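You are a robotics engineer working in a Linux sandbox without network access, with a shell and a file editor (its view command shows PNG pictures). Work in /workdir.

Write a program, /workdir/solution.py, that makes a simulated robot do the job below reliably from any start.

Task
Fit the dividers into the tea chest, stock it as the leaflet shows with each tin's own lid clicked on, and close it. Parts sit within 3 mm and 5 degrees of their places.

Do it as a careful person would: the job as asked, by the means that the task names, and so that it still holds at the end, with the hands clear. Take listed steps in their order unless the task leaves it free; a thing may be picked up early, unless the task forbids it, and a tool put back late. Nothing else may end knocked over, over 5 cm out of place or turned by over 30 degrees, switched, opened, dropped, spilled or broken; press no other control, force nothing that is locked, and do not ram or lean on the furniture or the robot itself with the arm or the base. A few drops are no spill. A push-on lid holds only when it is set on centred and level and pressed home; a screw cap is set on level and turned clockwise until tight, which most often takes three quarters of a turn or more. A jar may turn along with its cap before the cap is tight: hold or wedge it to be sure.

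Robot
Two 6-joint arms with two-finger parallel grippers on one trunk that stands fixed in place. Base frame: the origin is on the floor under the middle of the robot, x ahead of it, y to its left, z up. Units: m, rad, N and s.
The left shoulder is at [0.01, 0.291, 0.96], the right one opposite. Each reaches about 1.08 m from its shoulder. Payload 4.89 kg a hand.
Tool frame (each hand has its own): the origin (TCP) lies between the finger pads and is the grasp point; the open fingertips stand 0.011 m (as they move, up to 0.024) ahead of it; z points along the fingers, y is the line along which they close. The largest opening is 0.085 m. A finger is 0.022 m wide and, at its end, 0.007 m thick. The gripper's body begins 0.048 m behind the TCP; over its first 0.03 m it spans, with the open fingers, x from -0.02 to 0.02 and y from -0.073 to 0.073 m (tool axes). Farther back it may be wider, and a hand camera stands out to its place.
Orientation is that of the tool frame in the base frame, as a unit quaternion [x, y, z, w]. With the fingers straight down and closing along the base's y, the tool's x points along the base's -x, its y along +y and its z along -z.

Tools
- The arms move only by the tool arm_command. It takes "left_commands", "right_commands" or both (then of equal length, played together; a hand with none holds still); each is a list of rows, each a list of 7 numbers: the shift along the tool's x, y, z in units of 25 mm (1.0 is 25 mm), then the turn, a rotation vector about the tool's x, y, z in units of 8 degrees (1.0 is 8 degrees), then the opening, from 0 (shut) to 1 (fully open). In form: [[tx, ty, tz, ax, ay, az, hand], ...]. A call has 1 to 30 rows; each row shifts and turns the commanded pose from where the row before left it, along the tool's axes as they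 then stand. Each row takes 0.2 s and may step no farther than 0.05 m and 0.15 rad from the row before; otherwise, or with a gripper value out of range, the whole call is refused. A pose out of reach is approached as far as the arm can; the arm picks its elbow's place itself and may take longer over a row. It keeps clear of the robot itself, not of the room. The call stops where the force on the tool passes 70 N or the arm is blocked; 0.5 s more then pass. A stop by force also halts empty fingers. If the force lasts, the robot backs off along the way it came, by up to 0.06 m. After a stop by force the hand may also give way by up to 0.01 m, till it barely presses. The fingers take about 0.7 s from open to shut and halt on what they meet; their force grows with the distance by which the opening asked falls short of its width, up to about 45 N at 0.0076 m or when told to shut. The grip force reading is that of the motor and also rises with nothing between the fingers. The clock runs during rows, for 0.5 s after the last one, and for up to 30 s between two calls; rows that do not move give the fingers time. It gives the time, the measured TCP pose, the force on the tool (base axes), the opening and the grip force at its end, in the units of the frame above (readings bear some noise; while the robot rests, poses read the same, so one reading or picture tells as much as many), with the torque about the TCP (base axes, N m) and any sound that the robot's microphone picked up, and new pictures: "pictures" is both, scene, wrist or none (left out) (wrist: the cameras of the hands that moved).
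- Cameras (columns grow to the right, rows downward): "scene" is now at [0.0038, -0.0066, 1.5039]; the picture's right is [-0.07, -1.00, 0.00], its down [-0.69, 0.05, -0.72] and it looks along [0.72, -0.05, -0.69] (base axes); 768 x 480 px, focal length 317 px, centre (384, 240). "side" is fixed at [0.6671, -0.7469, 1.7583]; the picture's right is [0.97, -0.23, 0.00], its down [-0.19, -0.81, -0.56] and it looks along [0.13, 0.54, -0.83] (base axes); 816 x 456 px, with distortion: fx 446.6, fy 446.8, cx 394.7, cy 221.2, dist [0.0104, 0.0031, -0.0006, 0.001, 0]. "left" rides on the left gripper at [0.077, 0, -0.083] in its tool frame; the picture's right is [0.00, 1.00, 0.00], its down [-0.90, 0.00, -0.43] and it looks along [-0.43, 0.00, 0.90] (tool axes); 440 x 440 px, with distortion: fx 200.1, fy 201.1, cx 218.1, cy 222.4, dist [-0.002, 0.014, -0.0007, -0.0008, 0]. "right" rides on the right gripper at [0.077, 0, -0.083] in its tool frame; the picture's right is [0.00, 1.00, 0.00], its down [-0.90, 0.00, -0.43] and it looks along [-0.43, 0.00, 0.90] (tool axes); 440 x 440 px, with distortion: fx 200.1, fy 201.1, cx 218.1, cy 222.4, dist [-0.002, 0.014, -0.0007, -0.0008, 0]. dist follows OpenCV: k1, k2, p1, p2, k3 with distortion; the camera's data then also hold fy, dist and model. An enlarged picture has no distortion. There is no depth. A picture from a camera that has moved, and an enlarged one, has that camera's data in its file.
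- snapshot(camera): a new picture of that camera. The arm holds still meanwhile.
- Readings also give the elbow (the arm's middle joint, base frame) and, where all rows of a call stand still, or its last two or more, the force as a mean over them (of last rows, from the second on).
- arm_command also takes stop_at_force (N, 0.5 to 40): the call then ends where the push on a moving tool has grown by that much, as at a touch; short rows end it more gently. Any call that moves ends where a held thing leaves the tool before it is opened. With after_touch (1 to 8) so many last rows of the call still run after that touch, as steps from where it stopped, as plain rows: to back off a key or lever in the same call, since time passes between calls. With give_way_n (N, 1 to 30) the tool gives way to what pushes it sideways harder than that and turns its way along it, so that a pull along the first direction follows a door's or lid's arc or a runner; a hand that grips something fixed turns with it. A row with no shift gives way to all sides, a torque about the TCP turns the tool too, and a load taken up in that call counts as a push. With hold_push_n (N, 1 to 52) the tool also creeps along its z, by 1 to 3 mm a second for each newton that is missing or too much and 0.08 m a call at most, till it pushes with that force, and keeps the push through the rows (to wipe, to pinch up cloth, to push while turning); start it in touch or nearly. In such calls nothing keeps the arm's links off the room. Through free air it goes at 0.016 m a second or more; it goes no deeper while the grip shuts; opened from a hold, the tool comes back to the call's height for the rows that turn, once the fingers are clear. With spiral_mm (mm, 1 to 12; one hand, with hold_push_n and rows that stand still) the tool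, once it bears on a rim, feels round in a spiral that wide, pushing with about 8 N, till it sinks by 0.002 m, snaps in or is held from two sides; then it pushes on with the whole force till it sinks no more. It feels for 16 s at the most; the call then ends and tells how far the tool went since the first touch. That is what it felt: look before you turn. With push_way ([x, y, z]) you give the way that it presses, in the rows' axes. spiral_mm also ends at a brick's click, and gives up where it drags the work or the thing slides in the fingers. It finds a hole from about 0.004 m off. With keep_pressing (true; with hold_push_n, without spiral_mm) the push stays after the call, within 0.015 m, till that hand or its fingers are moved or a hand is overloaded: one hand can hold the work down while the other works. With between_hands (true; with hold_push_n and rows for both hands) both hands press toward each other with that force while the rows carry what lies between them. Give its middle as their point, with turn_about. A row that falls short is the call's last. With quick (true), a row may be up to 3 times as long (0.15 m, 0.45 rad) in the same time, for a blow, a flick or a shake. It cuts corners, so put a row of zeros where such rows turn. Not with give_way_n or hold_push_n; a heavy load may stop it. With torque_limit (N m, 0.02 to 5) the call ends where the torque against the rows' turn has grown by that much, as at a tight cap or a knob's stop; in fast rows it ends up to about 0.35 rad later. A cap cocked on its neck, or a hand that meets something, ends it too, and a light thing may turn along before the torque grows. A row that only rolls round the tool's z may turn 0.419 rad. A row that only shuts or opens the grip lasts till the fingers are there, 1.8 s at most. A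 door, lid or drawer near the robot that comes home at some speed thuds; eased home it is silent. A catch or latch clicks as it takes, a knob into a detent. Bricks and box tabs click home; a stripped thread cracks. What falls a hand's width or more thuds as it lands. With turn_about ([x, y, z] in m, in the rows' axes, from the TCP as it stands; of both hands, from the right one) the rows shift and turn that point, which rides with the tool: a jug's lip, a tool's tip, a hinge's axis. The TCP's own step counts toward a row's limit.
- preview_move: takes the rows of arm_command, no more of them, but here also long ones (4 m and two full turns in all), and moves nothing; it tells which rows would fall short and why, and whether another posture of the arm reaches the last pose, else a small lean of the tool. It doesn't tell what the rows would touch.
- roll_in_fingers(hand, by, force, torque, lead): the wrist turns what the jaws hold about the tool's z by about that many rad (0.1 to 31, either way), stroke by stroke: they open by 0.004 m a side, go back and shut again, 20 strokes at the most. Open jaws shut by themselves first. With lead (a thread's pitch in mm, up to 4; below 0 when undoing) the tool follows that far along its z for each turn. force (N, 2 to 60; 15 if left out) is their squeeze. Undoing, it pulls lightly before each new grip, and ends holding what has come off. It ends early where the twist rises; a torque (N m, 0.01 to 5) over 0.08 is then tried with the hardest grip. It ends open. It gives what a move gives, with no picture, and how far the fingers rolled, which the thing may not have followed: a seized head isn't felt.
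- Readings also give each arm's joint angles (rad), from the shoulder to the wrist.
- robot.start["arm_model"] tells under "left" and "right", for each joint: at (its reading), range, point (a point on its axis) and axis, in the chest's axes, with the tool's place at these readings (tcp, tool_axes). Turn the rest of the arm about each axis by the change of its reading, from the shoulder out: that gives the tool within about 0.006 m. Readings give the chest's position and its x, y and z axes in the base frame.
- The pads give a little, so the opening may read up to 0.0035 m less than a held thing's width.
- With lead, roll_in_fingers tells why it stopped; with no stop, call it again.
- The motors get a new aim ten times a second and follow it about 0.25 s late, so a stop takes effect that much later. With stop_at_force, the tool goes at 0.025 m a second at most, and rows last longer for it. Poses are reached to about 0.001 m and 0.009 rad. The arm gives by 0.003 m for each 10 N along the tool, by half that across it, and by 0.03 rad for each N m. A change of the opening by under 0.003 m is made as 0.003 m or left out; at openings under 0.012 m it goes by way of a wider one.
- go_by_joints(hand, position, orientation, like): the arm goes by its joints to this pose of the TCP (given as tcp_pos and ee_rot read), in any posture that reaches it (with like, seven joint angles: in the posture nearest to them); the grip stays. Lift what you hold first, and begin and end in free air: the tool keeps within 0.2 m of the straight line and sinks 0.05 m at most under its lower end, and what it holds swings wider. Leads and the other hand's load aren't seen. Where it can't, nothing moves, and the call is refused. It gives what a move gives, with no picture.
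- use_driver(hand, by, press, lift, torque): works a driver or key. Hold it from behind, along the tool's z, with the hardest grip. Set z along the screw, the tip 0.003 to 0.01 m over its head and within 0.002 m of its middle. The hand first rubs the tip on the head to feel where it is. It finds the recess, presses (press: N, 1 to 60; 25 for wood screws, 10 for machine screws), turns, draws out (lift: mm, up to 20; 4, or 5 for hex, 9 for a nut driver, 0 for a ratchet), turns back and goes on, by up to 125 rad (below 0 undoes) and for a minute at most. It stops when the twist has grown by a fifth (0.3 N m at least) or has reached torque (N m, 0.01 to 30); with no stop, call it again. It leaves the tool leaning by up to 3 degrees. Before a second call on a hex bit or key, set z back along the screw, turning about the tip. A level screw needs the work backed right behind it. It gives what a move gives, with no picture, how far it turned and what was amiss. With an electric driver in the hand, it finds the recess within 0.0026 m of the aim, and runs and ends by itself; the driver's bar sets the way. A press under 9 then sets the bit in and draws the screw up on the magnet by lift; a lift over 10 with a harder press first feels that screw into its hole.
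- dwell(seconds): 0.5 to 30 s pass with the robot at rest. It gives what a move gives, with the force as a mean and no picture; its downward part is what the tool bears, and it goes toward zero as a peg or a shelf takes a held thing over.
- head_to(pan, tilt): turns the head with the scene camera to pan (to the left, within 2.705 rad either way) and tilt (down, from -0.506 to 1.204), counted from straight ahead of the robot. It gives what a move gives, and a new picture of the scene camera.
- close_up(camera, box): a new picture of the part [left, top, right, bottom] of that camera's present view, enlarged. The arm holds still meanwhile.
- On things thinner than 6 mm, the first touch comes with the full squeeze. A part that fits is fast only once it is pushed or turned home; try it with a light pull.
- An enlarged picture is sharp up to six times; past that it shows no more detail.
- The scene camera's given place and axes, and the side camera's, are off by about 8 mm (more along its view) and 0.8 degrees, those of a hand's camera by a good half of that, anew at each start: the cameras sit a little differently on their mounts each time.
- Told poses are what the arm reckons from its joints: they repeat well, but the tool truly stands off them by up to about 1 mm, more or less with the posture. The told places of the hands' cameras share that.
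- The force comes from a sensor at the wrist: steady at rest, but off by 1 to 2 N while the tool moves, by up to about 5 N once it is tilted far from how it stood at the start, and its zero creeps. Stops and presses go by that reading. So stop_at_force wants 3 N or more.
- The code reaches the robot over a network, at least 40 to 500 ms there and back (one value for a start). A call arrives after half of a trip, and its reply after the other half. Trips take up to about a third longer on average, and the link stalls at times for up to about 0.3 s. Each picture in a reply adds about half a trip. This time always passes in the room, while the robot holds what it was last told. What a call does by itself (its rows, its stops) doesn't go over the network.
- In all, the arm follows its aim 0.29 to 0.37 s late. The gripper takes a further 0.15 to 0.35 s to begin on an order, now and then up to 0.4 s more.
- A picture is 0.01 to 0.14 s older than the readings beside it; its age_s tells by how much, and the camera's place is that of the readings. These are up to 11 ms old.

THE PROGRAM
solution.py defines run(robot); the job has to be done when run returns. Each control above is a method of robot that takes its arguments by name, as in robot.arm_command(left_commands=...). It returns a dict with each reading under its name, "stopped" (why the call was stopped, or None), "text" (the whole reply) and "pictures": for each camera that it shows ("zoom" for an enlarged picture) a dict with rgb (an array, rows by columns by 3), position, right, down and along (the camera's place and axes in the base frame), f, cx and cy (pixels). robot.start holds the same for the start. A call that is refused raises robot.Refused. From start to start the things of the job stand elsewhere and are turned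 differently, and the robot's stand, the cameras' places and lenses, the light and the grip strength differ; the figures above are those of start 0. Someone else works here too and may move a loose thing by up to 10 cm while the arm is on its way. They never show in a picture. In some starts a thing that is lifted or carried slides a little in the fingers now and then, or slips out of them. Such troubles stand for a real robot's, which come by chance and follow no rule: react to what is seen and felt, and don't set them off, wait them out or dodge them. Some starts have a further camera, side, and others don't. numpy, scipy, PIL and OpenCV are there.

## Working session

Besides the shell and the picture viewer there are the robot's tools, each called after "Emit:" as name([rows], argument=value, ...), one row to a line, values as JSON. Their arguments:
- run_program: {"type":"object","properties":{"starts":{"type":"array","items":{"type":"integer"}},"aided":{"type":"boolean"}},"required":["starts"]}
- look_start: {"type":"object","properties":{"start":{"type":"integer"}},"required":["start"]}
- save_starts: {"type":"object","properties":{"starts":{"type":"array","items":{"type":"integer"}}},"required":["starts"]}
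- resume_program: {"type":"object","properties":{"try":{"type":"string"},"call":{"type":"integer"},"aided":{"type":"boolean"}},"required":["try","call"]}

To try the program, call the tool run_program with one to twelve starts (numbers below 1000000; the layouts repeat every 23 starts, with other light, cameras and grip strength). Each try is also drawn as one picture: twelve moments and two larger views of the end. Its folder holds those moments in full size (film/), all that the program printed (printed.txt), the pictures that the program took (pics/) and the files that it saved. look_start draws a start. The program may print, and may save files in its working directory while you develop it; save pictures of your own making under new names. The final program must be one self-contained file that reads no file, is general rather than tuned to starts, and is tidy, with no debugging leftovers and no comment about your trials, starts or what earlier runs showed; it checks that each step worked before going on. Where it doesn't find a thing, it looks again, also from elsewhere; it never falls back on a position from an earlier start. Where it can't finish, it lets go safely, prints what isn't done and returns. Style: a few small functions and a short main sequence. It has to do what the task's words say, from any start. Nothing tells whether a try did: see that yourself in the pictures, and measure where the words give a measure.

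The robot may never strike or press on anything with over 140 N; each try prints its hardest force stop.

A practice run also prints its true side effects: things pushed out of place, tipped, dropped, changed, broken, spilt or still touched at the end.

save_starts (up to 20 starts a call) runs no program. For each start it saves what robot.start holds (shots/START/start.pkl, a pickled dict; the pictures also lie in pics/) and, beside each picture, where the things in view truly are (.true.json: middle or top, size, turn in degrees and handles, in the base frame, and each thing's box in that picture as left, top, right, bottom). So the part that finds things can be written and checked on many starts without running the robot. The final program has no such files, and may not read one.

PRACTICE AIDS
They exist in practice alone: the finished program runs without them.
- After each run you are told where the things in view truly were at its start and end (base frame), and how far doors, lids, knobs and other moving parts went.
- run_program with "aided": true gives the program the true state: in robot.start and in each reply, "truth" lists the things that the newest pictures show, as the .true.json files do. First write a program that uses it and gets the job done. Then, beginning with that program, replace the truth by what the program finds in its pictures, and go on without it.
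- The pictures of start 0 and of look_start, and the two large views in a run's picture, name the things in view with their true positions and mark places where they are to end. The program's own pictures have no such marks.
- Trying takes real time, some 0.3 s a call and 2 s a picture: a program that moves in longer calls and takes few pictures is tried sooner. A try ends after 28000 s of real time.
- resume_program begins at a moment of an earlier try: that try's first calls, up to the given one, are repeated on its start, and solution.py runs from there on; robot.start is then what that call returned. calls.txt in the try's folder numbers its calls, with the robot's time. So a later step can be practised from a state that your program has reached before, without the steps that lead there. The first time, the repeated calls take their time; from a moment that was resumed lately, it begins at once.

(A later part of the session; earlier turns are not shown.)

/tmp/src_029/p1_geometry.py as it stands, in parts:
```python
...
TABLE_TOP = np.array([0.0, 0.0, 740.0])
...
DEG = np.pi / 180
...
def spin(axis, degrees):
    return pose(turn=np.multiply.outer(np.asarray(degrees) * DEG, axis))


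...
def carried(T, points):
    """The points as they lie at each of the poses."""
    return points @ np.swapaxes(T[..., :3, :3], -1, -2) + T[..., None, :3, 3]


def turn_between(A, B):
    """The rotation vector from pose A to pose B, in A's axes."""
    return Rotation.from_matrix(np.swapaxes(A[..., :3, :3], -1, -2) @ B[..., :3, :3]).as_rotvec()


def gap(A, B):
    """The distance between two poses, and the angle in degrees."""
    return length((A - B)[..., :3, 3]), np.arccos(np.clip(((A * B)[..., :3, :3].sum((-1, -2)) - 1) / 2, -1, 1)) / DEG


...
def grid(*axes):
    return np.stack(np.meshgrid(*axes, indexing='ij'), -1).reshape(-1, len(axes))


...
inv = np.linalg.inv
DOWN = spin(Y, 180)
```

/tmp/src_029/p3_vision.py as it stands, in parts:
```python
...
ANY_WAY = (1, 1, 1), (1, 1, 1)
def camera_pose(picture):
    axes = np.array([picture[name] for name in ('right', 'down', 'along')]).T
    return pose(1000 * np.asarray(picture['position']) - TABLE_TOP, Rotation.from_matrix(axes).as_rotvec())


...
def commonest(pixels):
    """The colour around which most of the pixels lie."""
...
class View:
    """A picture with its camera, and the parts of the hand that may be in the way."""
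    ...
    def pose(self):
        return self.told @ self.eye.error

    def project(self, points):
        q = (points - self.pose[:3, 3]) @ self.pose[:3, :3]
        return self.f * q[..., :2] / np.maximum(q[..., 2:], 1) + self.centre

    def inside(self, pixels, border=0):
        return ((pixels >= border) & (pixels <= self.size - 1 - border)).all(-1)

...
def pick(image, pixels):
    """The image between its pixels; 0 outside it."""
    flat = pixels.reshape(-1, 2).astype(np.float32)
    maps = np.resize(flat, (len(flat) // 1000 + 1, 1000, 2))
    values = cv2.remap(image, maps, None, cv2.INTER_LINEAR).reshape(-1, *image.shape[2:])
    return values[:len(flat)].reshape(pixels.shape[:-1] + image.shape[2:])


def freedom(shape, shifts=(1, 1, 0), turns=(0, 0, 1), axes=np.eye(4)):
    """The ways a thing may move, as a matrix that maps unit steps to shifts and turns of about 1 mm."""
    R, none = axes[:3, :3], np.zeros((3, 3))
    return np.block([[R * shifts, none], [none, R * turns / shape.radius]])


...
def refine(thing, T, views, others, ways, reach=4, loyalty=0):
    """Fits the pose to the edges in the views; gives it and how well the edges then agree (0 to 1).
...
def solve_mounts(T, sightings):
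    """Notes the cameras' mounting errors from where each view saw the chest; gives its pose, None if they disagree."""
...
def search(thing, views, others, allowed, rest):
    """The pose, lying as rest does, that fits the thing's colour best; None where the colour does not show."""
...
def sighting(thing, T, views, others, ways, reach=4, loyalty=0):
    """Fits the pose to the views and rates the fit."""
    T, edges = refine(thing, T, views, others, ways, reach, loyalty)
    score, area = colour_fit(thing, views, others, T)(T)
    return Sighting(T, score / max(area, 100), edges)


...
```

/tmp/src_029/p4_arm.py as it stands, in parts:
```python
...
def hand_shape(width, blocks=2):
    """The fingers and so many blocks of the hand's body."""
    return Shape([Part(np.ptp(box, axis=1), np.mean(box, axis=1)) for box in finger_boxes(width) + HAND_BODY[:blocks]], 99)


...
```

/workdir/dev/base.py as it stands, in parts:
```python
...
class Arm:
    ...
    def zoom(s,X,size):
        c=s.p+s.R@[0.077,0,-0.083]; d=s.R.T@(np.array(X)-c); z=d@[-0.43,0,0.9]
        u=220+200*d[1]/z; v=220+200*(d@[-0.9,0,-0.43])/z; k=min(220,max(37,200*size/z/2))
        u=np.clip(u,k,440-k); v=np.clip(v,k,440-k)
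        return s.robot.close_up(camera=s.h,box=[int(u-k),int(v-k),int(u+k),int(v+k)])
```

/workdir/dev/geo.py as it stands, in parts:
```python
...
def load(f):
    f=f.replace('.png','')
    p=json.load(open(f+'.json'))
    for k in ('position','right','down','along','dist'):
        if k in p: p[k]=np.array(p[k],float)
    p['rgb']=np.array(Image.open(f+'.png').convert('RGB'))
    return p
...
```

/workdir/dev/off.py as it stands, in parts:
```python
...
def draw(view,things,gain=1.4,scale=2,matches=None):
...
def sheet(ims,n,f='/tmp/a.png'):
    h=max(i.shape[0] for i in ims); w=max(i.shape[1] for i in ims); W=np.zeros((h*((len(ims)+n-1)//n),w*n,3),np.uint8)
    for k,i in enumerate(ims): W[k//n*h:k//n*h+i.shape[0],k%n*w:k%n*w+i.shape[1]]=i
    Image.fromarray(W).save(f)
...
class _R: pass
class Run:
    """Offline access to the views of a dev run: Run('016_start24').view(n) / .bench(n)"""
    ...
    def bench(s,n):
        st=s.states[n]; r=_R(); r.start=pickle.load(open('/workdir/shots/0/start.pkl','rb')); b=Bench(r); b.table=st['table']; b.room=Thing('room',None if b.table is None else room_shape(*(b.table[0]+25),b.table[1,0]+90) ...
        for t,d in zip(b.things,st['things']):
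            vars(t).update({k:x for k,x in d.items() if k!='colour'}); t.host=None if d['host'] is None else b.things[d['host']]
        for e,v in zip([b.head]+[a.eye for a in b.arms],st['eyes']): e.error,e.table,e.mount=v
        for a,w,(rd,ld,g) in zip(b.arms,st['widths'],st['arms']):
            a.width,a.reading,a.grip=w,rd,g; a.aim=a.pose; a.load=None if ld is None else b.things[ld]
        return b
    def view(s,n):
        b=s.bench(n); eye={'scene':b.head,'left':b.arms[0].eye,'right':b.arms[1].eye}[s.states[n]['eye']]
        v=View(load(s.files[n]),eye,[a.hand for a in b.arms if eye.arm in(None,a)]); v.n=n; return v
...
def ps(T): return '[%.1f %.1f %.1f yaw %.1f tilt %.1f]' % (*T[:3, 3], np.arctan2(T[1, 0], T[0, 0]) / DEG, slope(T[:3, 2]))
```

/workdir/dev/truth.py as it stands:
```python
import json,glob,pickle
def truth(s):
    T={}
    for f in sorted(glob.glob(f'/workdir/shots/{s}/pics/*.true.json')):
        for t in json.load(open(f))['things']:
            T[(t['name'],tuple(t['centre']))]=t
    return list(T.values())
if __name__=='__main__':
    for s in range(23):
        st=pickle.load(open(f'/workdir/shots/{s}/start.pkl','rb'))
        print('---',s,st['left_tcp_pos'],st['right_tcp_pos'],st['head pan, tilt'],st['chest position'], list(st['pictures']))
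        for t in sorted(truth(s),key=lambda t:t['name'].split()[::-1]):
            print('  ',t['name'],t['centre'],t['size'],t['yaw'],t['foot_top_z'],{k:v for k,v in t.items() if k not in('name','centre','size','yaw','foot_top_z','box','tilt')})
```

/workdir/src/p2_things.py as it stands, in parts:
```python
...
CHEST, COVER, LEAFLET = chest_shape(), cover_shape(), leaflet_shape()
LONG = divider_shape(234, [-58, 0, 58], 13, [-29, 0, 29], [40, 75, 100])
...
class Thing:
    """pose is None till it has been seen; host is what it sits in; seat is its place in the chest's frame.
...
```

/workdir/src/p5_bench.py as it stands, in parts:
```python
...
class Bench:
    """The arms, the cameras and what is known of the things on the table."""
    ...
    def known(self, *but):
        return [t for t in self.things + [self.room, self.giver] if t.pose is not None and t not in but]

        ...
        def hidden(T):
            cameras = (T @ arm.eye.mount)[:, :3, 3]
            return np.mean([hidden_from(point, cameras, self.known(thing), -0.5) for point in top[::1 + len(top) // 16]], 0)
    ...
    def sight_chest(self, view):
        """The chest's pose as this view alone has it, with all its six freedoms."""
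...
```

View /tmp/a.png

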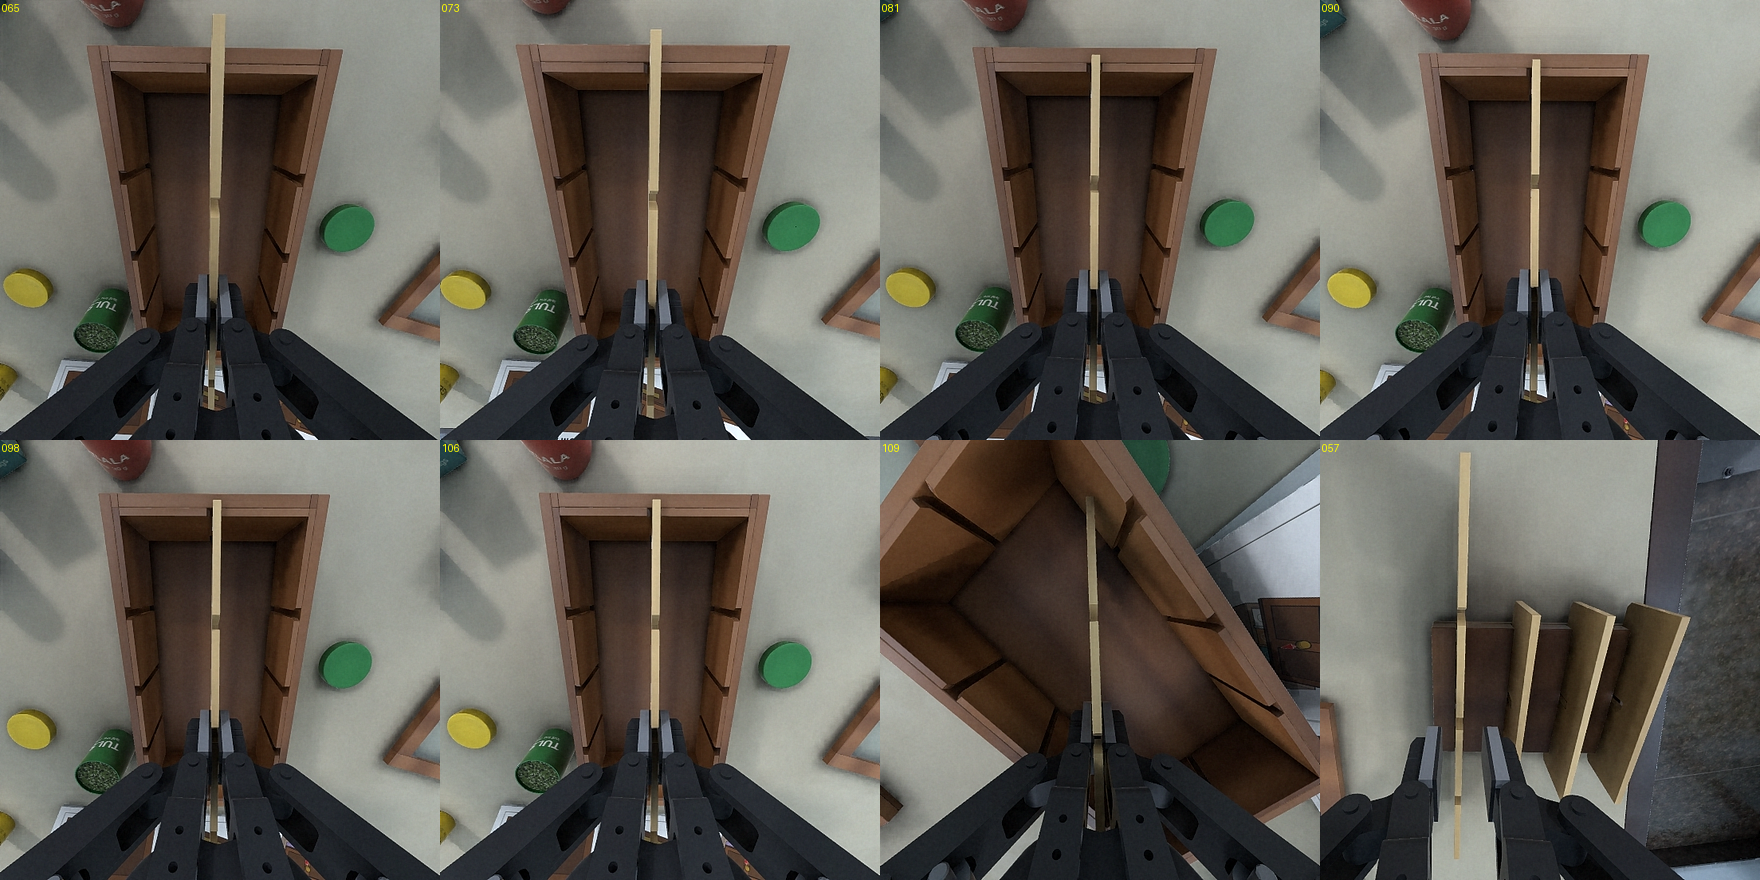

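Emit:
save_starts(starts=[160])

```text
shots/160: start.pkl, pics/000_scene.true.json, pics/000_right.true.json, pics/000_left.true.json, pics/000_side.true.json
```

```bash
cd /workdir; cat > dev/t_piv.py <<'E'
exec(open('/workdir/dev/off.py').read())
r=_R(); r.start=pickle.load(open('/workdir/shots/160/start.pkl','rb')); b=Bench(r); arm=b.arms[0]; t=b.dividers[0]
d='/workdir/runs/037_start160/pics/'; grip=None; ims=[]
for n in ['065','073','081','090','098','106','109']:
    pic=load(d+n+'_zoom.png'); P=camera_pose(pic)@inv(arm.eye.mount)
    hand=Thing('hand',hand_shape(4,0) ,pose=P) if 0 else None
    arm.reading={**arm.reading,'left_tcp_pos':((P[:3,3]+TABLE_TOP)/1000).tolist(),'left_ee_rot':Rotation.from_matrix(P[:3,:3]).as_quat().tolist(),'left_opening':0.002}
    v=View(pic,arm.eye,[arm.hand])
    if arm.eye.table is None: arm.eye.table=commonest(v.rgb[20:200,360:430].reshape(-1,3))
    if grip is None: grip=pose((0,0,22))@DOWN; grip=max((sighting(t,P@pose((0,y,z))@DOWN,[v],[],freedom(LONG,(1,1,1),(0,1,0),P),5) for y in(-3,0,3) for z in (0,8,16,22)),key=lambda s:s.edges).pose; grip=inv(P)@grip; g0=grip
    def piv(T): R=(inv(P)@T)[:3,:3]@g0[:3,:3].T; return np.arctan2(R[0,2],R[0,0])/DEG
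    T0=P@grip; t0=time.time()
    T,_=refine(t,T0,[v],[],freedom(LONG,(1,.15,1),(0,1,0),P),7,6); s=sighting(t,T,[v],[],freedom(LONG,(1,1,1),(0,1,0),P),3,6)
    print(n,'now: pivot %.1f at %s edges %.2f fill %.2f  %.2fs'%(piv(s.pose),(inv(P)@s.pose)[:3,3],s.edges,s.fill,time.time()-t0))
    row=[]
    for a in range(-30,31,5):
        T,_=refine(t,P@spin(Y,a)@g0,[v],[],freedom(LONG,(1,.15,1),(0,1,0),P),7,6); q=sighting(t,T,[v],[],freedom(LONG,(1,1,1),(0,1,0),P),3,6); row.append((q.worth,a,q))
    print('   ',' '.join('%d:%.0f/%.2f/%.2f'%(a,piv(q.pose),q.edges,q.fill) for w,a,q in row))
    best=max(row,key=lambda x:x[0])[2]; print('    best pivot %.1f at %s'%(piv(best.pose),(inv(P)@best.pose)[:3,3]))
    grip=inv(P)@s.pose
    t.pose=best.pose; ims.append(draw(v,[t],scale=2)[:,290:590])
sheet(ims,7)
E
python3 dev/t_piv.py; grep -n "class Sighting" -A22 src/p3_vision.py
```

```text
065 now: pivot -0.0 at [-7.31  3.47 24.15] edges 0.78 fill 0.92  0.05s
    -30:-30/0.54/0.94 -25:-25/0.56/0.93 -20:-18/0.63/0.94 -15:-12/0.65/0.94 -10:-6/0.73/0.94 -5:-3/0.74/0.92 0:-0/0.78/0.92 5:5/0.72/0.75 10:8/0.73/0.73 15:12/0.73/0.85 20:15/0.73/0.85 25:15/0.69/0.69 30:25/0.68/0.85
    best pivot -0.0 at [-7.31  3.47 24.15]
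073 now: pivot -0.1 at [-7.23  3.3  24.6 ] edges 0.63 fill 0.75  0.09s
    -30:-29/0.53/0.95 -25:-22/0.64/0.94 -20:-20/0.66/0.95 -15:-14/0.72/0.95 -10:-8/0.77/0.94 -5:-9/0.76/0.94 0:-0/0.63/0.75 5:4/0.74/0.76 10:10/0.54/0.84 15:9/0.65/0.78 20:17/0.68/0.71 25:20/0.68/0.85 30:27/0.64/0.56
    best pivot -8.1 at [-8.03  3.62 26.88]
081 now: pivot -0.4 at [-6.89  3.31 25.24] edges 0.56 fill 0.75  0.08s
    -30:-30/0.59/0.94 -25:-25/0.64/0.94 -20:-19/0.88/0.94 -15:-15/0.84/0.93 -10:-11/0.82/0.92 -5:-5/0.82/0.92 0:-0/0.57/0.67 5:3/0.59/0.71 10:7/0.55/0.64 15:10/0.63/0.62 20:16/0.57/0.65 25:21/0.61/0.67 30:24/0.60/0.48
    best pivot -19.2 at [-8.09  3.64 28.67]
090 now: pivot -0.6 at [-6.3   3.28 25.94] edges 0.54 fill 0.69  0.09s
    -30:-30/0.55/0.94 -25:-25/0.65/0.94 -20:-19/0.80/0.94 -15:-15/0.80/0.94 -10:-14/0.81/0.93 -5:-11/0.82/0.93 0:-5/0.53/0.78 5:3/0.51/0.61 10:7/0.58/0.64 15:10/0.63/0.58 20:15/0.55/0.69 25:22/0.61/0.61 30:30/0.53/0.18
    best pivot -11.0 at [-12.9    3.52  31.3 ]
098 now: pivot -0.6 at [-6.38  3.37 26.28] edges 0.52 fill 0.68  0.09s
    -30:-30/0.62/0.94 -25:-24/0.63/0.94 -20:-19/0.78/0.93 -15:-15/0.78/0.93 -10:-12/0.80/0.93 -5:-4/0.55/0.64 0:-4/0.57/0.65 5:0/0.54/0.61 10:7/0.57/0.64 15:12/0.55/0.69 20:19/0.62/0.68 25:20/0.62/0.55 30:30/0.51/0.13
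    best pivot -11.7 at [-12.93   3.6   29.65]
106 now: pivot -0.6 at [-6.39  3.28 26.58] edges 0.55 fill 0.68  0.08s
    -30:-30/0.58/0.94 -25:-24/0.81/0.94 -20:-20/0.84/0.94 -15:-15/0.83/0.93 -10:-11/0.84/0.93 -5:-3/0.59/0.64 0:-0/0.54/0.62 5:0/0.49/0.62 10:5/0.58/0.60 15:12/0.64/0.58 20:15/0.64/0.69 25:25/0.53/0.24 30:30/0.53/0.16
    best pivot -20.0 at [-7.29  3.57 27.74]
109 now: pivot -1.8 at [-7.15  1.04 31.98] edges 0.37 fill 0.55  0.09s
    -30:-28/0.36/0.65 -25:-23/0.38/0.65 -20:-22/0.31/0.10 -15:-16/0.40/0.59 -10:-9/0.39/0.77 -5:-9/0.40/0.57 0:-1/0.43/0.70 5:4/0.47/0.62 10:10/0.48/0.65 15:13/0.51/0.64 20:20/0.38/0.52 25:25/0.40/0.52 30:30/0.42/0.39
    best pivot -9.3 at [-6.53  1.16 10.5 ]
347:class Sighting:
348-    """A pose with the share of its outline that has the right colour, and the agreement of its edges."""
349-    pose: np.ndarray
350-    fill: float
351-    edges: float
352-
353-    @property
354-    def worth(self):
355-        return self.fill + self.edges
356-
357-    @property
358-    def sure(self):
359-        return self.fill > 0.1 and self.edges > 0.4 and self.worth > 0.8
360-
361-    @property
362-    def clear(self):
363-        return self.fill > 0.35 and self.edges > 0.7
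364-
365-
366-def sighting(thing, T, views, others, ways, reach=4, loyalty=0):
367-    """Fits the pose to the views and rates the fit."""
368-    T, edges = refine(thing, T, views, others, ways, reach, loyalty)
369-    score, area = colour_fit(thing, views, others, T)(T)
```

View /tmp/a.png

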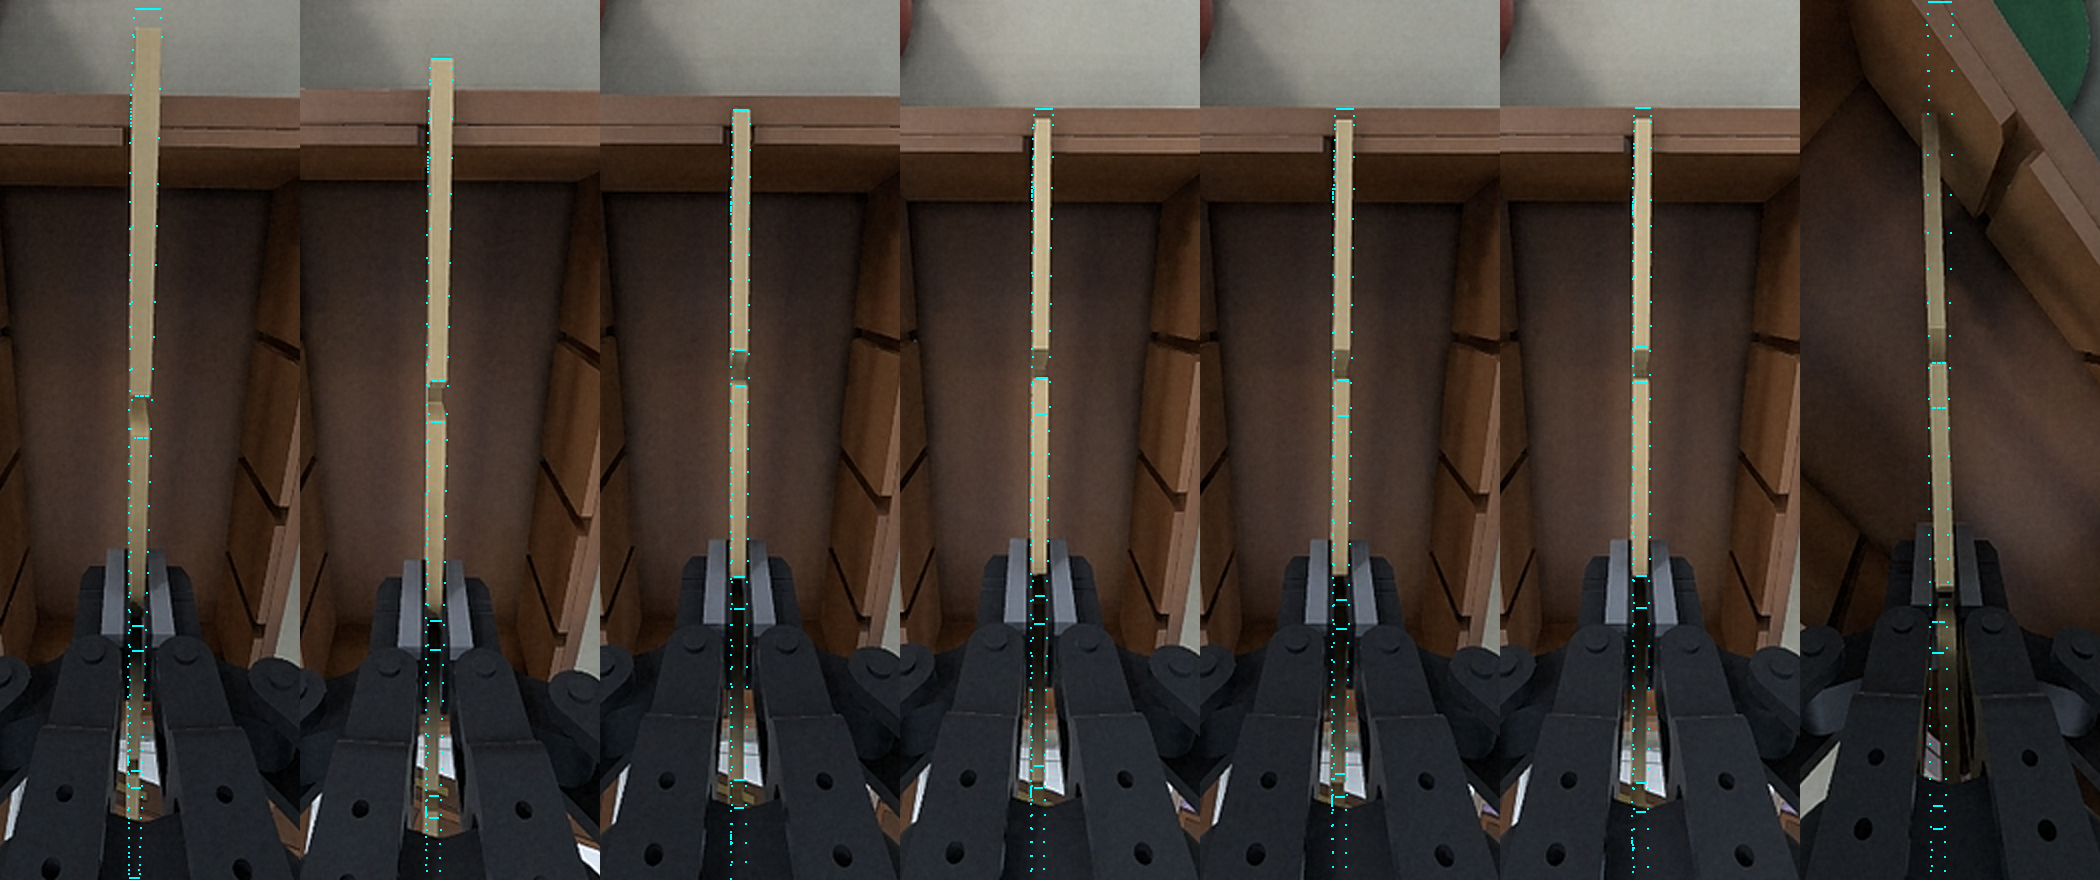

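```bash
cd /workdir; cat > dev/t_piv2.py <<'E'
exec(open('/workdir/dev/off.py').read())
r=_R(); r.start=pickle.load(open('/workdir/shots/160/start.pkl','rb')); b=Bench(r); arm=b.arms[0]; t=b.dividers[0]
d='/workdir/runs/037_start160/pics/'; fs=sorted(glob.glob(d+'*zoom.png')); pics=[load(f) for f in fs[:18]]
hands=[p for p in pics if p['rgb'].shape[0]==p['rgb'].shape[1]][:12]; b.chest.pose=pose((819,72,37))@spin(Z,-179)
def setarm(a,pic):
    P=camera_pose(pic)@inv(a.eye.mount); a.reading={**a.reading,a.side+'_tcp_pos':((P[:3,3]+TABLE_TOP)/1000).tolist(),a.side+'_ee_rot':Rotation.from_matrix(P[:3,:3]).as_quat().tolist()}; return P
def mk(pic,eye,bl=()):
    v=View(pic,eye,bl)
    if eye.table is None:
        bare=grid(np.arange(640,1000,8),np.arange(-400,500,8),[0]); bare=bare[v.inside(v.project(bare))&~v.hidden(bare,b.known(),12)]; eye.table=commonest(pick(v.rgb,v.project(bare)))
    return v
mk(pics[0],b.head); views=[mk(pics[2],b.head)]
for i,p in enumerate(hands): a=b.arms[i//6]; setarm(a,p); views.append(mk(p,a.eye,[a.hand]))
fits=[(v,*b.sight_chest(v)) for v in views]; print([round(f[2],2) for f in fits]); b.chest.pose=solve_mounts(b.chest.pose,[(v,T) for v,T,e in fits if e>.5]); print(ps(b.chest.pose), arm.eye.error[:3,3], turn_between(np.eye(4),arm.eye.error)/DEG)
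arm.reading['left_opening']=0.002; grip=None; ims=[]
for c,n in [('063','065'),('072','073'),('080','081'),('089','090'),('097','098'),('105','106'),(None,'109')]:
    if c:
        pic=load(d+c+'_zoom.png'); P=setarm(arm,pic); vc=View(pic,arm.eye,[arm.hand]); sc=sighting(b.chest,b.chest.pose,[vc],[],freedom(CHEST),6); b.chest.pose=sc.pose
        C,e6=refine(b.chest,sc.pose,[vc],[],freedom(CHEST,*ANY_WAY),0); g=np.array([[117,0,37],[-117,0,37]]); print(c,'chest',ps(sc.pose),'%.2f'%sc.edges,'grooves in tool',carried(inv(P)@sc.pose,g)[:,:2].ravel(),'6dof',carried(inv(P)@C,g)[:,:2].ravel())
    pic=load(d+n+'_zoom.png'); P=setarm(arm,pic); v=View(pic,arm.eye,[arm.hand])
    if grip is None: g0=grip=inv(P)@max((sighting(t,P@pose((0,0,z))@DOWN,[v],[],freedom(LONG,(1,1,1),(0,1,0),P),3,6) for z in (16,19,22,25)),key=lambda s:s.edges).pose
    def piv(T): R=(inv(P)@T)[:3,:3]@g0[:3,:3].T; return np.arctan2(R[0,2],R[0,0])/DEG
    def one(T0): T,_=refine(t,T0,[v],[],freedom(LONG,(1,.15,1),(0,1,0),P),7,6); return sighting(t,T,[v],[],freedom(LONG,(1,1,1),(0,1,0),P),3,6)
    s=one(P@grip); row=[(a,one(P@spin(Y,a)@grip)) for a in range(-24,25,4)]
    print(n,'now: pivot %.1f at %s edges %.2f fill %.2f'%(piv(s.pose),(inv(P)@s.pose)[:3,3],s.edges,s.fill)); print('   ',' '.join('%.0f/%.2f'%(piv(q.pose),q.worth) for a,q in row))
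    best=max([q for a,q in row],key=lambda q:q.worth); best=best if best.worth>s.worth+.15 else s
    T,e=refine(t,best.pose,[v],[],freedom(LONG,(0,1,0),(0,0,1),P),0); ends=np.array([[117,0,-15],[-117,0,-15]])
    print('    best pivot %.1f at %s ends before %s after yaw %s %.2f'%(piv(best.pose),(inv(P)@best.pose)[:3,3],carried(inv(P)@best.pose,ends)[:,:2].ravel(),carried(inv(P)@T,ends)[:,:2].ravel(),e))
    grip=inv(P)@T; t.pose=T; ims.append(draw(v,[t,b.chest],scale=2)[:,290:590])
sheet(ims,7)
E
cat > dev/t_piv3.py <<'E'
exec(open('/workdir/dev/off.py').read())
import re
out=[]
for d in sorted(glob.glob('/workdir/runs/02[789]_*')+glob.glob('/workdir/runs/03[25]_*')):
    L=open(d+'/log.txt').read().split('\n'); r=None; row=[]
    for i,l in enumerate(L):
        if (m:=re.search(r'see \[(\d+)\] (.* divider.*?) \[',l)) and 'grip change' in L[i+1]:
            r=r or Run(d.split('/')[-1]); n=int(m[1]); b=r.bench(n); v=r.view(n); arm=v.eye.arm; P=arm.pose
            t=[x for x in b.things if x.name==m[2]][0]; others=b.known(t)
            def one(T0): T,_=refine(t,T0,[v],others,freedom(t.shape,(1,.15,1),(0,1,0),P),7,6); return sighting(t,T,[v],others,freedom(t.shape,(1,1,1),(0,1,0),P),3,6)
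            s=one(t.pose); q=max((one(P@spin(Y,a)@arm.grip) for a in (-24,-18,-12,-6,6,12,18,24)),key=lambda q:q.worth)
            out.append(q.worth-s.worth)
            if q.worth-s.worth>0.03: print(d[-12:],n,m[2],'now %.2f/%.2f other %.2f/%.2f gain %.2f'%(s.edges,s.fill,q.edges,q.fill,q.worth-s.worth),'apart %.1f mm %.1f deg'%gap(s.pose,q.pose),flush=True)
print(len(out),np.percentile(out,[50,90,99,100]))
E
(timeout 200 python3 dev/t_piv3.py > /tmp/p3.txt 2>&1 & python3 dev/t_piv2.py; wait); cat /tmp/p3.txt; grep -n "^CLEARANCE\|CLEARANCE =" src/*.py
```

```text
[np.float64(0.68), np.float64(0.71), np.float64(0.7), np.float64(0.68), np.float64(0.67), np.float64(0.68), np.float64(0.7), np.float64(0.67), np.float64(0.65), np.float64(0.69), np.float64(0.66), np.float64(0.68), np.float64(0.68)]
[819.1 73.3 37.0 yaw -178.4 tilt 0.0] [-2.67 -4.88 -8.68] [-0.33 -0.1  -0.5 ]
063 chest [819.3 72.6 37.0 yaw -178.5 tilt 0.0] 0.71 grooves in tool [ 117.49    0.39 -116.5    -1.59] 6dof [ 117.54    0.48 -116.45   -1.34]
065 now: pivot -0.2 at [ 0.43  0.34 17.1 ] edges 0.84 fill 0.80
    -20/1.40 -16/1.48 -13/1.47 -12/1.46 -8/1.58 -3/1.58 -0/1.62 4/1.47 5/1.44 9/1.48 12/1.47 16/1.47 16/1.42
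    best pivot -0.2 at [ 0.43  0.34 17.1 ] ends before [-116.64    0.34  117.36    0.34] after yaw [-116.64    0.9   117.36    0.19] 0.83
072 chest [822.1 72.7 37.0 yaw -178.6 tilt 0.0] 0.70 grooves in tool [ 117.08   -0.17 -116.69    0.13] 6dof [ 117.15   -0.11 -116.62    0.3 ]
073 now: pivot -0.2 at [ 0.52  0.48 17.39] edges 0.72 fill 0.67
    -21/1.51 -19/1.47 -13/1.61 -11/1.61 -9/1.62 -4/1.45 -0/1.39 2/1.47 1/1.47 10/1.44 10/1.32 18/1.35 24/0.92
    best pivot -8.5 at [-0.54  0.66 19.79] ends before [-118.47    1.01  112.88    0.3 ] after yaw [-118.47    0.3   112.88    0.45] 0.86
080 chest [821.7 72.8 37.0 yaw -178.5 tilt 0.0] 0.74 grooves in tool [ 118.26    0.07 -115.5     0.66] 6dof [ 118.29    0.14 -115.48    0.75]
081 now: pivot -8.6 at [-4.97  0.22 24.22] edges 0.84 fill 0.70
    -32/1.33 -26/1.45 -21/1.62 -22/1.57 -19/1.64 -18/1.63 -11/1.21 -5/1.18 -0/1.18 4/1.02 7/1.09 5/1.18 10/1.14
    best pivot -8.6 at [-4.97  0.22 24.22] ends before [-122.9     0.14  108.4     0.29] after yaw [-122.89    1.16  108.4     0.07] 0.86
089 chest [821.7 72.8 37.0 yaw -178.5 tilt 0.0] 0.73 grooves in tool [ 117.5   -0.6 -115.8   -0.3] 6dof [ 117.5    -0.55 -115.81   -0.15]
090 now: pivot -12.1 at [-6.23  0.73 26.32] edges 0.88 fill 0.74
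    -29/1.45 -28/1.47 -23/1.46 -20/1.65 -17/1.63 -13/1.63 -12/1.63 -6/1.57 -1/1.18 -1/1.18 1/1.14 9/1.15 13/1.11
    best pivot -12.1 at [-6.23  0.73 26.32] ends before [-123.75    1.28  104.95    0.19] after yaw [-123.75    0.9   104.95    0.26] 0.89
097 chest [821.8 72.5 37.0 yaw -178.5 tilt 0.0] 0.73 grooves in tool [ 117.56   -0.59 -115.68   -0.23] 6dof [ 117.51   -0.51 -115.75   -0.1 ]
098 now: pivot -12.1 at [-6.3   0.69 26.62] edges 0.88 fill 0.71
    -35/1.37 -28/1.41 -26/1.42 -24/1.39 -20/1.63 -18/1.62 -12/1.59 -8/1.56 -6/1.54 -0/1.13 4/1.11 7/1.05 5/1.11
    best pivot -12.1 at [-6.3   0.69 26.62] ends before [-123.82    1.    104.87    0.37] after yaw [-123.82    0.85  104.87    0.4 ] 0.88
105 chest [821.6 72.7 37.0 yaw -178.6 tilt 0.0] 0.72 grooves in tool [ 117.61   -0.36 -115.67   -0.44] 6dof [ 117.62   -0.3  -115.69   -0.3 ]
106 now: pivot -12.0 at [-6.23  0.42 26.5 ] edges 0.88 fill 0.72
    -35/1.34 -32/1.38 -28/1.34 -21/1.45 -17/1.58 -15/1.58 -12/1.60 -9/1.56 -7/1.54 -0/1.12 4/1.13 7/1.12 7/1.19
    best pivot -12.0 at [-6.23  0.42 26.5 ] ends before [-123.76    0.64  104.99    0.19] after yaw [-123.76    1.26  104.99    0.07] 0.89
109 now: pivot -12.4 at [-5.37 -2.88 28.15] edges 0.40 fill 0.89
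    -36/1.25 -32/1.30 -28/1.19 -22/0.56 -18/0.56 -14/0.76 -12/1.30 -11/1.26 -4/1.10 -2/1.15 3/1.15 8/1.16 12/1.19
    best pivot -12.4 at [-5.37 -2.88 28.15] ends before [-122.84   -2.28  105.59   -3.47] after yaw [-122.76    4.67  105.51   -3.75] 0.66
/027_start90 64 short divider 3 now 0.63/0.70 other 0.65/0.72 gain 0.03 apart 2.7 mm 0.3 deg
028_start113 68 short divider 3 now 0.87/0.45 other 0.87/0.49 gain 0.05 apart 9.1 mm 1.6 deg
/028_start89 51 short divider 1 now 0.88/0.64 other 0.86/0.77 gain 0.11 apart 2.9 mm 8.5 deg
/028_start89 57 short divider 1 now 0.89/0.76 other 0.89/0.79 gain 0.03 apart 4.2 mm 4.2 deg
/028_start89 84 short divider 3 now 0.92/0.65 other 0.90/0.70 gain 0.03 apart 1.6 mm 4.4 deg
/028_start89 90 short divider 3 now 0.87/0.71 other 0.91/0.70 gain 0.05 apart 2.9 mm 5.8 deg
/028_start91 53 short divider 2 now 0.90/0.78 other 0.91/0.80 gain 0.03 apart 5.9 mm 6.0 deg
/028_start93 92 short divider 3 now 0.88/0.68 other 0.87/0.73 gain 0.03 apart 4.7 mm 1.1 deg
/028_start95 67 long divider now 0.60/0.72 other 0.65/0.72 gain 0.06 apart 1.9 mm 1.2 deg
/028_start97 21 long divider now 0.69/0.74 other 0.71/0.85 gain 0.14 apart 3.1 mm 5.9 deg
/028_start97 22 long divider now 0.63/0.67 other 0.64/0.72 gain 0.06 apart 11.1 mm 12.3 deg
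/028_start97 25 long divider now 0.73/0.77 other 0.73/0.82 gain 0.05 apart 12.9 mm 15.9 deg
/028_start97 40 short divider 1 now 0.84/0.56 other 0.88/0.59 gain 0.06 apart 4.0 mm 1.0 deg
/028_start97 64 short divider 3 now 0.81/0.58 other 0.80/0.64 gain 0.05 apart 2.2 mm 13.0 deg
/028_start98 34 short divider 1 now 0.61/0.69 other 0.67/0.76 gain 0.14 apart 6.9 mm 24.0 deg
/028_start99 52 short divider 2 now 0.83/0.77 other 0.85/0.78 gain 0.03 apart 1.5 mm 6.5 deg
029_start125 51 short divider 2 now 0.94/0.52 other 0.93/0.58 gain 0.05 apart 4.2 mm 0.8 deg
029_start125 65 short divider 3 now 0.90/0.53 other 0.89/0.59 gain 0.05 apart 4.6 mm 0.9 deg
029_start127 52 short divider 2 now 0.79/0.74 other 0.82/0.74 gain 0.03 apart 2.2 mm 0.6 deg
029_start128 23 long divider now 0.66/0.78 other 0.66/0.81 gain 0.03 apart 14.5 mm 12.0 deg
029_start128 37 short divider 1 now 0.81/0.68 other 0.84/0.74 gain 0.08 apart 2.6 mm 7.4 deg
029_start129 23 long divider now 0.59/0.78 other 0.58/0.83 gain 0.04 apart 6.4 mm 11.7 deg
029_start129 51 short divider 2 now 0.79/0.57 other 0.81/0.60 gain 0.05 apart 2.8 mm 5.9 deg
029_start133 53 short divider 2 now 0.80/0.66 other 0.77/0.73 gain 0.04 apart 5.9 mm 13.4 deg
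029_start133 54 short divider 2 now 0.48/0.71 other 0.47/0.76 gain 0.04 apart 4.1 mm 7.7 deg
029_start134 61 short divider 2 now 0.71/0.49 other 0.68/0.68 gain 0.16 apart 9.1 mm 8.3 deg
029_start134 69 short divider 2 now 0.68/0.63 other 0.75/0.61 gain 0.06 apart 5.0 mm 19.4 deg
029_start135 35 long divider now 0.67/0.94 other 0.72/0.94 gain 0.05 apart 4.3 mm 11.9 deg
029_start135 43 long divider now 0.67/0.89 other 0.72/0.89 gain 0.05 apart 2.1 mm 6.0 deg
029_start135 57 long divider now 0.77/0.84 other 0.78/0.86 gain 0.04 apart 6.1 mm 7.4 deg
032_start114 39 short divider 1 now 0.87/0.75 other 0.88/0.78 gain 0.04 apart 7.1 mm 7.2 deg
032_start119 23 long divider now 0.79/0.85 other 0.78/0.89 gain 0.03 apart 8.6 mm 9.1 deg
032_start119 35 short divider 1 now 0.80/0.81 other 0.81/0.83 gain 0.03 apart 1.7 mm 0.0 deg
032_start120 36 long divider now 0.64/0.85 other 0.72/0.86 gain 0.08 apart 0.5 mm 0.6 deg
032_start120 88 short divider 3 now 0.86/0.68 other 0.86/0.71 gain 0.04 apart 4.9 mm 1.0 deg
032_start121 31 short divider 1 now 0.81/0.76 other 0.82/0.78 gain 0.03 apart 2.4 mm 0.6 deg
032_start123 37 long divider now 0.67/0.84 other 0.71/0.85 gain 0.05 apart 5.2 mm 5.8 deg
032_start136 23 long divider now 0.65/0.81 other 0.72/0.78 gain 0.05 apart 9.3 mm 11.0 deg
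032_start136 24 long divider now 0.51/0.77 other 0.58/0.73 gain 0.03 apart 9.1 mm 11.4 deg
032_start136 29 long divider now 0.65/0.79 other 0.75/0.82 gain 0.13 apart 8.3 mm 11.1 deg
032_start137 24 long divider now 0.59/0.74 other 0.63/0.75 gain 0.05 apart 12.4 mm 16.8 deg
032_start137 39 short divider 1 now 0.75/0.72 other 0.86/0.71 gain 0.11 apart 3.7 mm 5.2 deg
032_start137 67 short divider 3 now 0.78/0.68 other 0.80/0.75 gain 0.10 apart 3.3 mm 0.7 deg
035_start128 31 long divider now 0.67/0.77 other 0.67/0.81 gain 0.04 apart 8.8 mm 10.5 deg
035_start128 63 long divider now 0.75/0.77 other 0.73/0.84 gain 0.05 apart 8.5 mm 11.1 deg
035_start128 71 long divider now 0.78/0.75 other 0.80/0.76 gain 0.04 apart 1.0 mm 2.3 deg
035_start128 79 long divider now 0.68/0.73 other 0.71/0.79 gain 0.09 apart 4.7 mm 10.5 deg
035_start128 87 long divider now 0.76/0.75 other 0.80/0.74 gain 0.04 apart 2.7 mm 5.8 deg
035_start128 95 long divider now 0.66/0.76 other 0.71/0.81 gain 0.10 apart 9.0 mm 15.0 deg
035_start128 103 long divider now 0.76/0.74 other 0.75/0.82 gain 0.07 apart 15.4 mm 17.7 deg
035_start128 119 long divider now 0.74/0.75 other 0.75/0.84 gain 0.09 apart 13.5 mm 16.0 deg
035_start128 123 long divider now 0.72/0.62 other 0.84/0.77 gain 0.28 apart 5.5 mm 13.8 deg
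035_start128 124 long divider now 0.58/0.77 other 0.60/0.81 gain 0.07 apart 2.1 mm 5.0 deg
035_start137 24 long divider now 0.69/0.77 other 0.73/0.78 gain 0.04 apart 8.2 mm 11.0 deg
035_start137 72 long divider now 0.70/0.68 other 0.67/0.74 gain 0.04 apart 4.9 mm 5.3 deg
035_start137 80 long divider now 0.71/0.66 other 0.69/0.75 gain 0.07 apart 8.9 mm 12.7 deg
035_start137 88 long divider now 0.70/0.66 other 0.71/0.76 gain 0.10 apart 2.4 mm 4.4 deg
035_start151 39 long divider now 0.80/0.82 other 0.83/0.83 gain 0.04 apart 5.0 mm 2.8 deg
035_start151 43 long divider now 0.77/0.81 other 0.79/0.82 gain 0.04 apart 9.2 mm 12.8 deg
/035_start97 31 long divider now 0.74/0.77 other 0.79/0.81 gain 0.10 apart 15.8 mm 9.3 deg
/035_start97 35 long divider now 0.73/0.82 other 0.75/0.84 gain 0.04 apart 5.5 mm 7.5 deg
/035_start97 49 long divider now 0.74/0.84 other 0.80/0.83 gain 0.04 apart 6.2 mm 1.8 deg
/035_start97 55 long divider now 0.72/0.83 other 0.75/0.85 gain 0.06 apart 10.0 mm 5.6 deg
/035_start97 69 long divider now 0.72/0.83 other 0.77/0.86 gain 0.08 apart 8.8 mm 3.5 deg
/035_start97 73 long divider now 0.71/0.63 other 0.79/0.70 gain 0.15 apart 15.2 mm 14.5 deg
255 [0.01 0.05 0.15 0.28]
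src/p4_arm.py:3:FULL_OPENING, CLEARANCE = 85.0, 14
```

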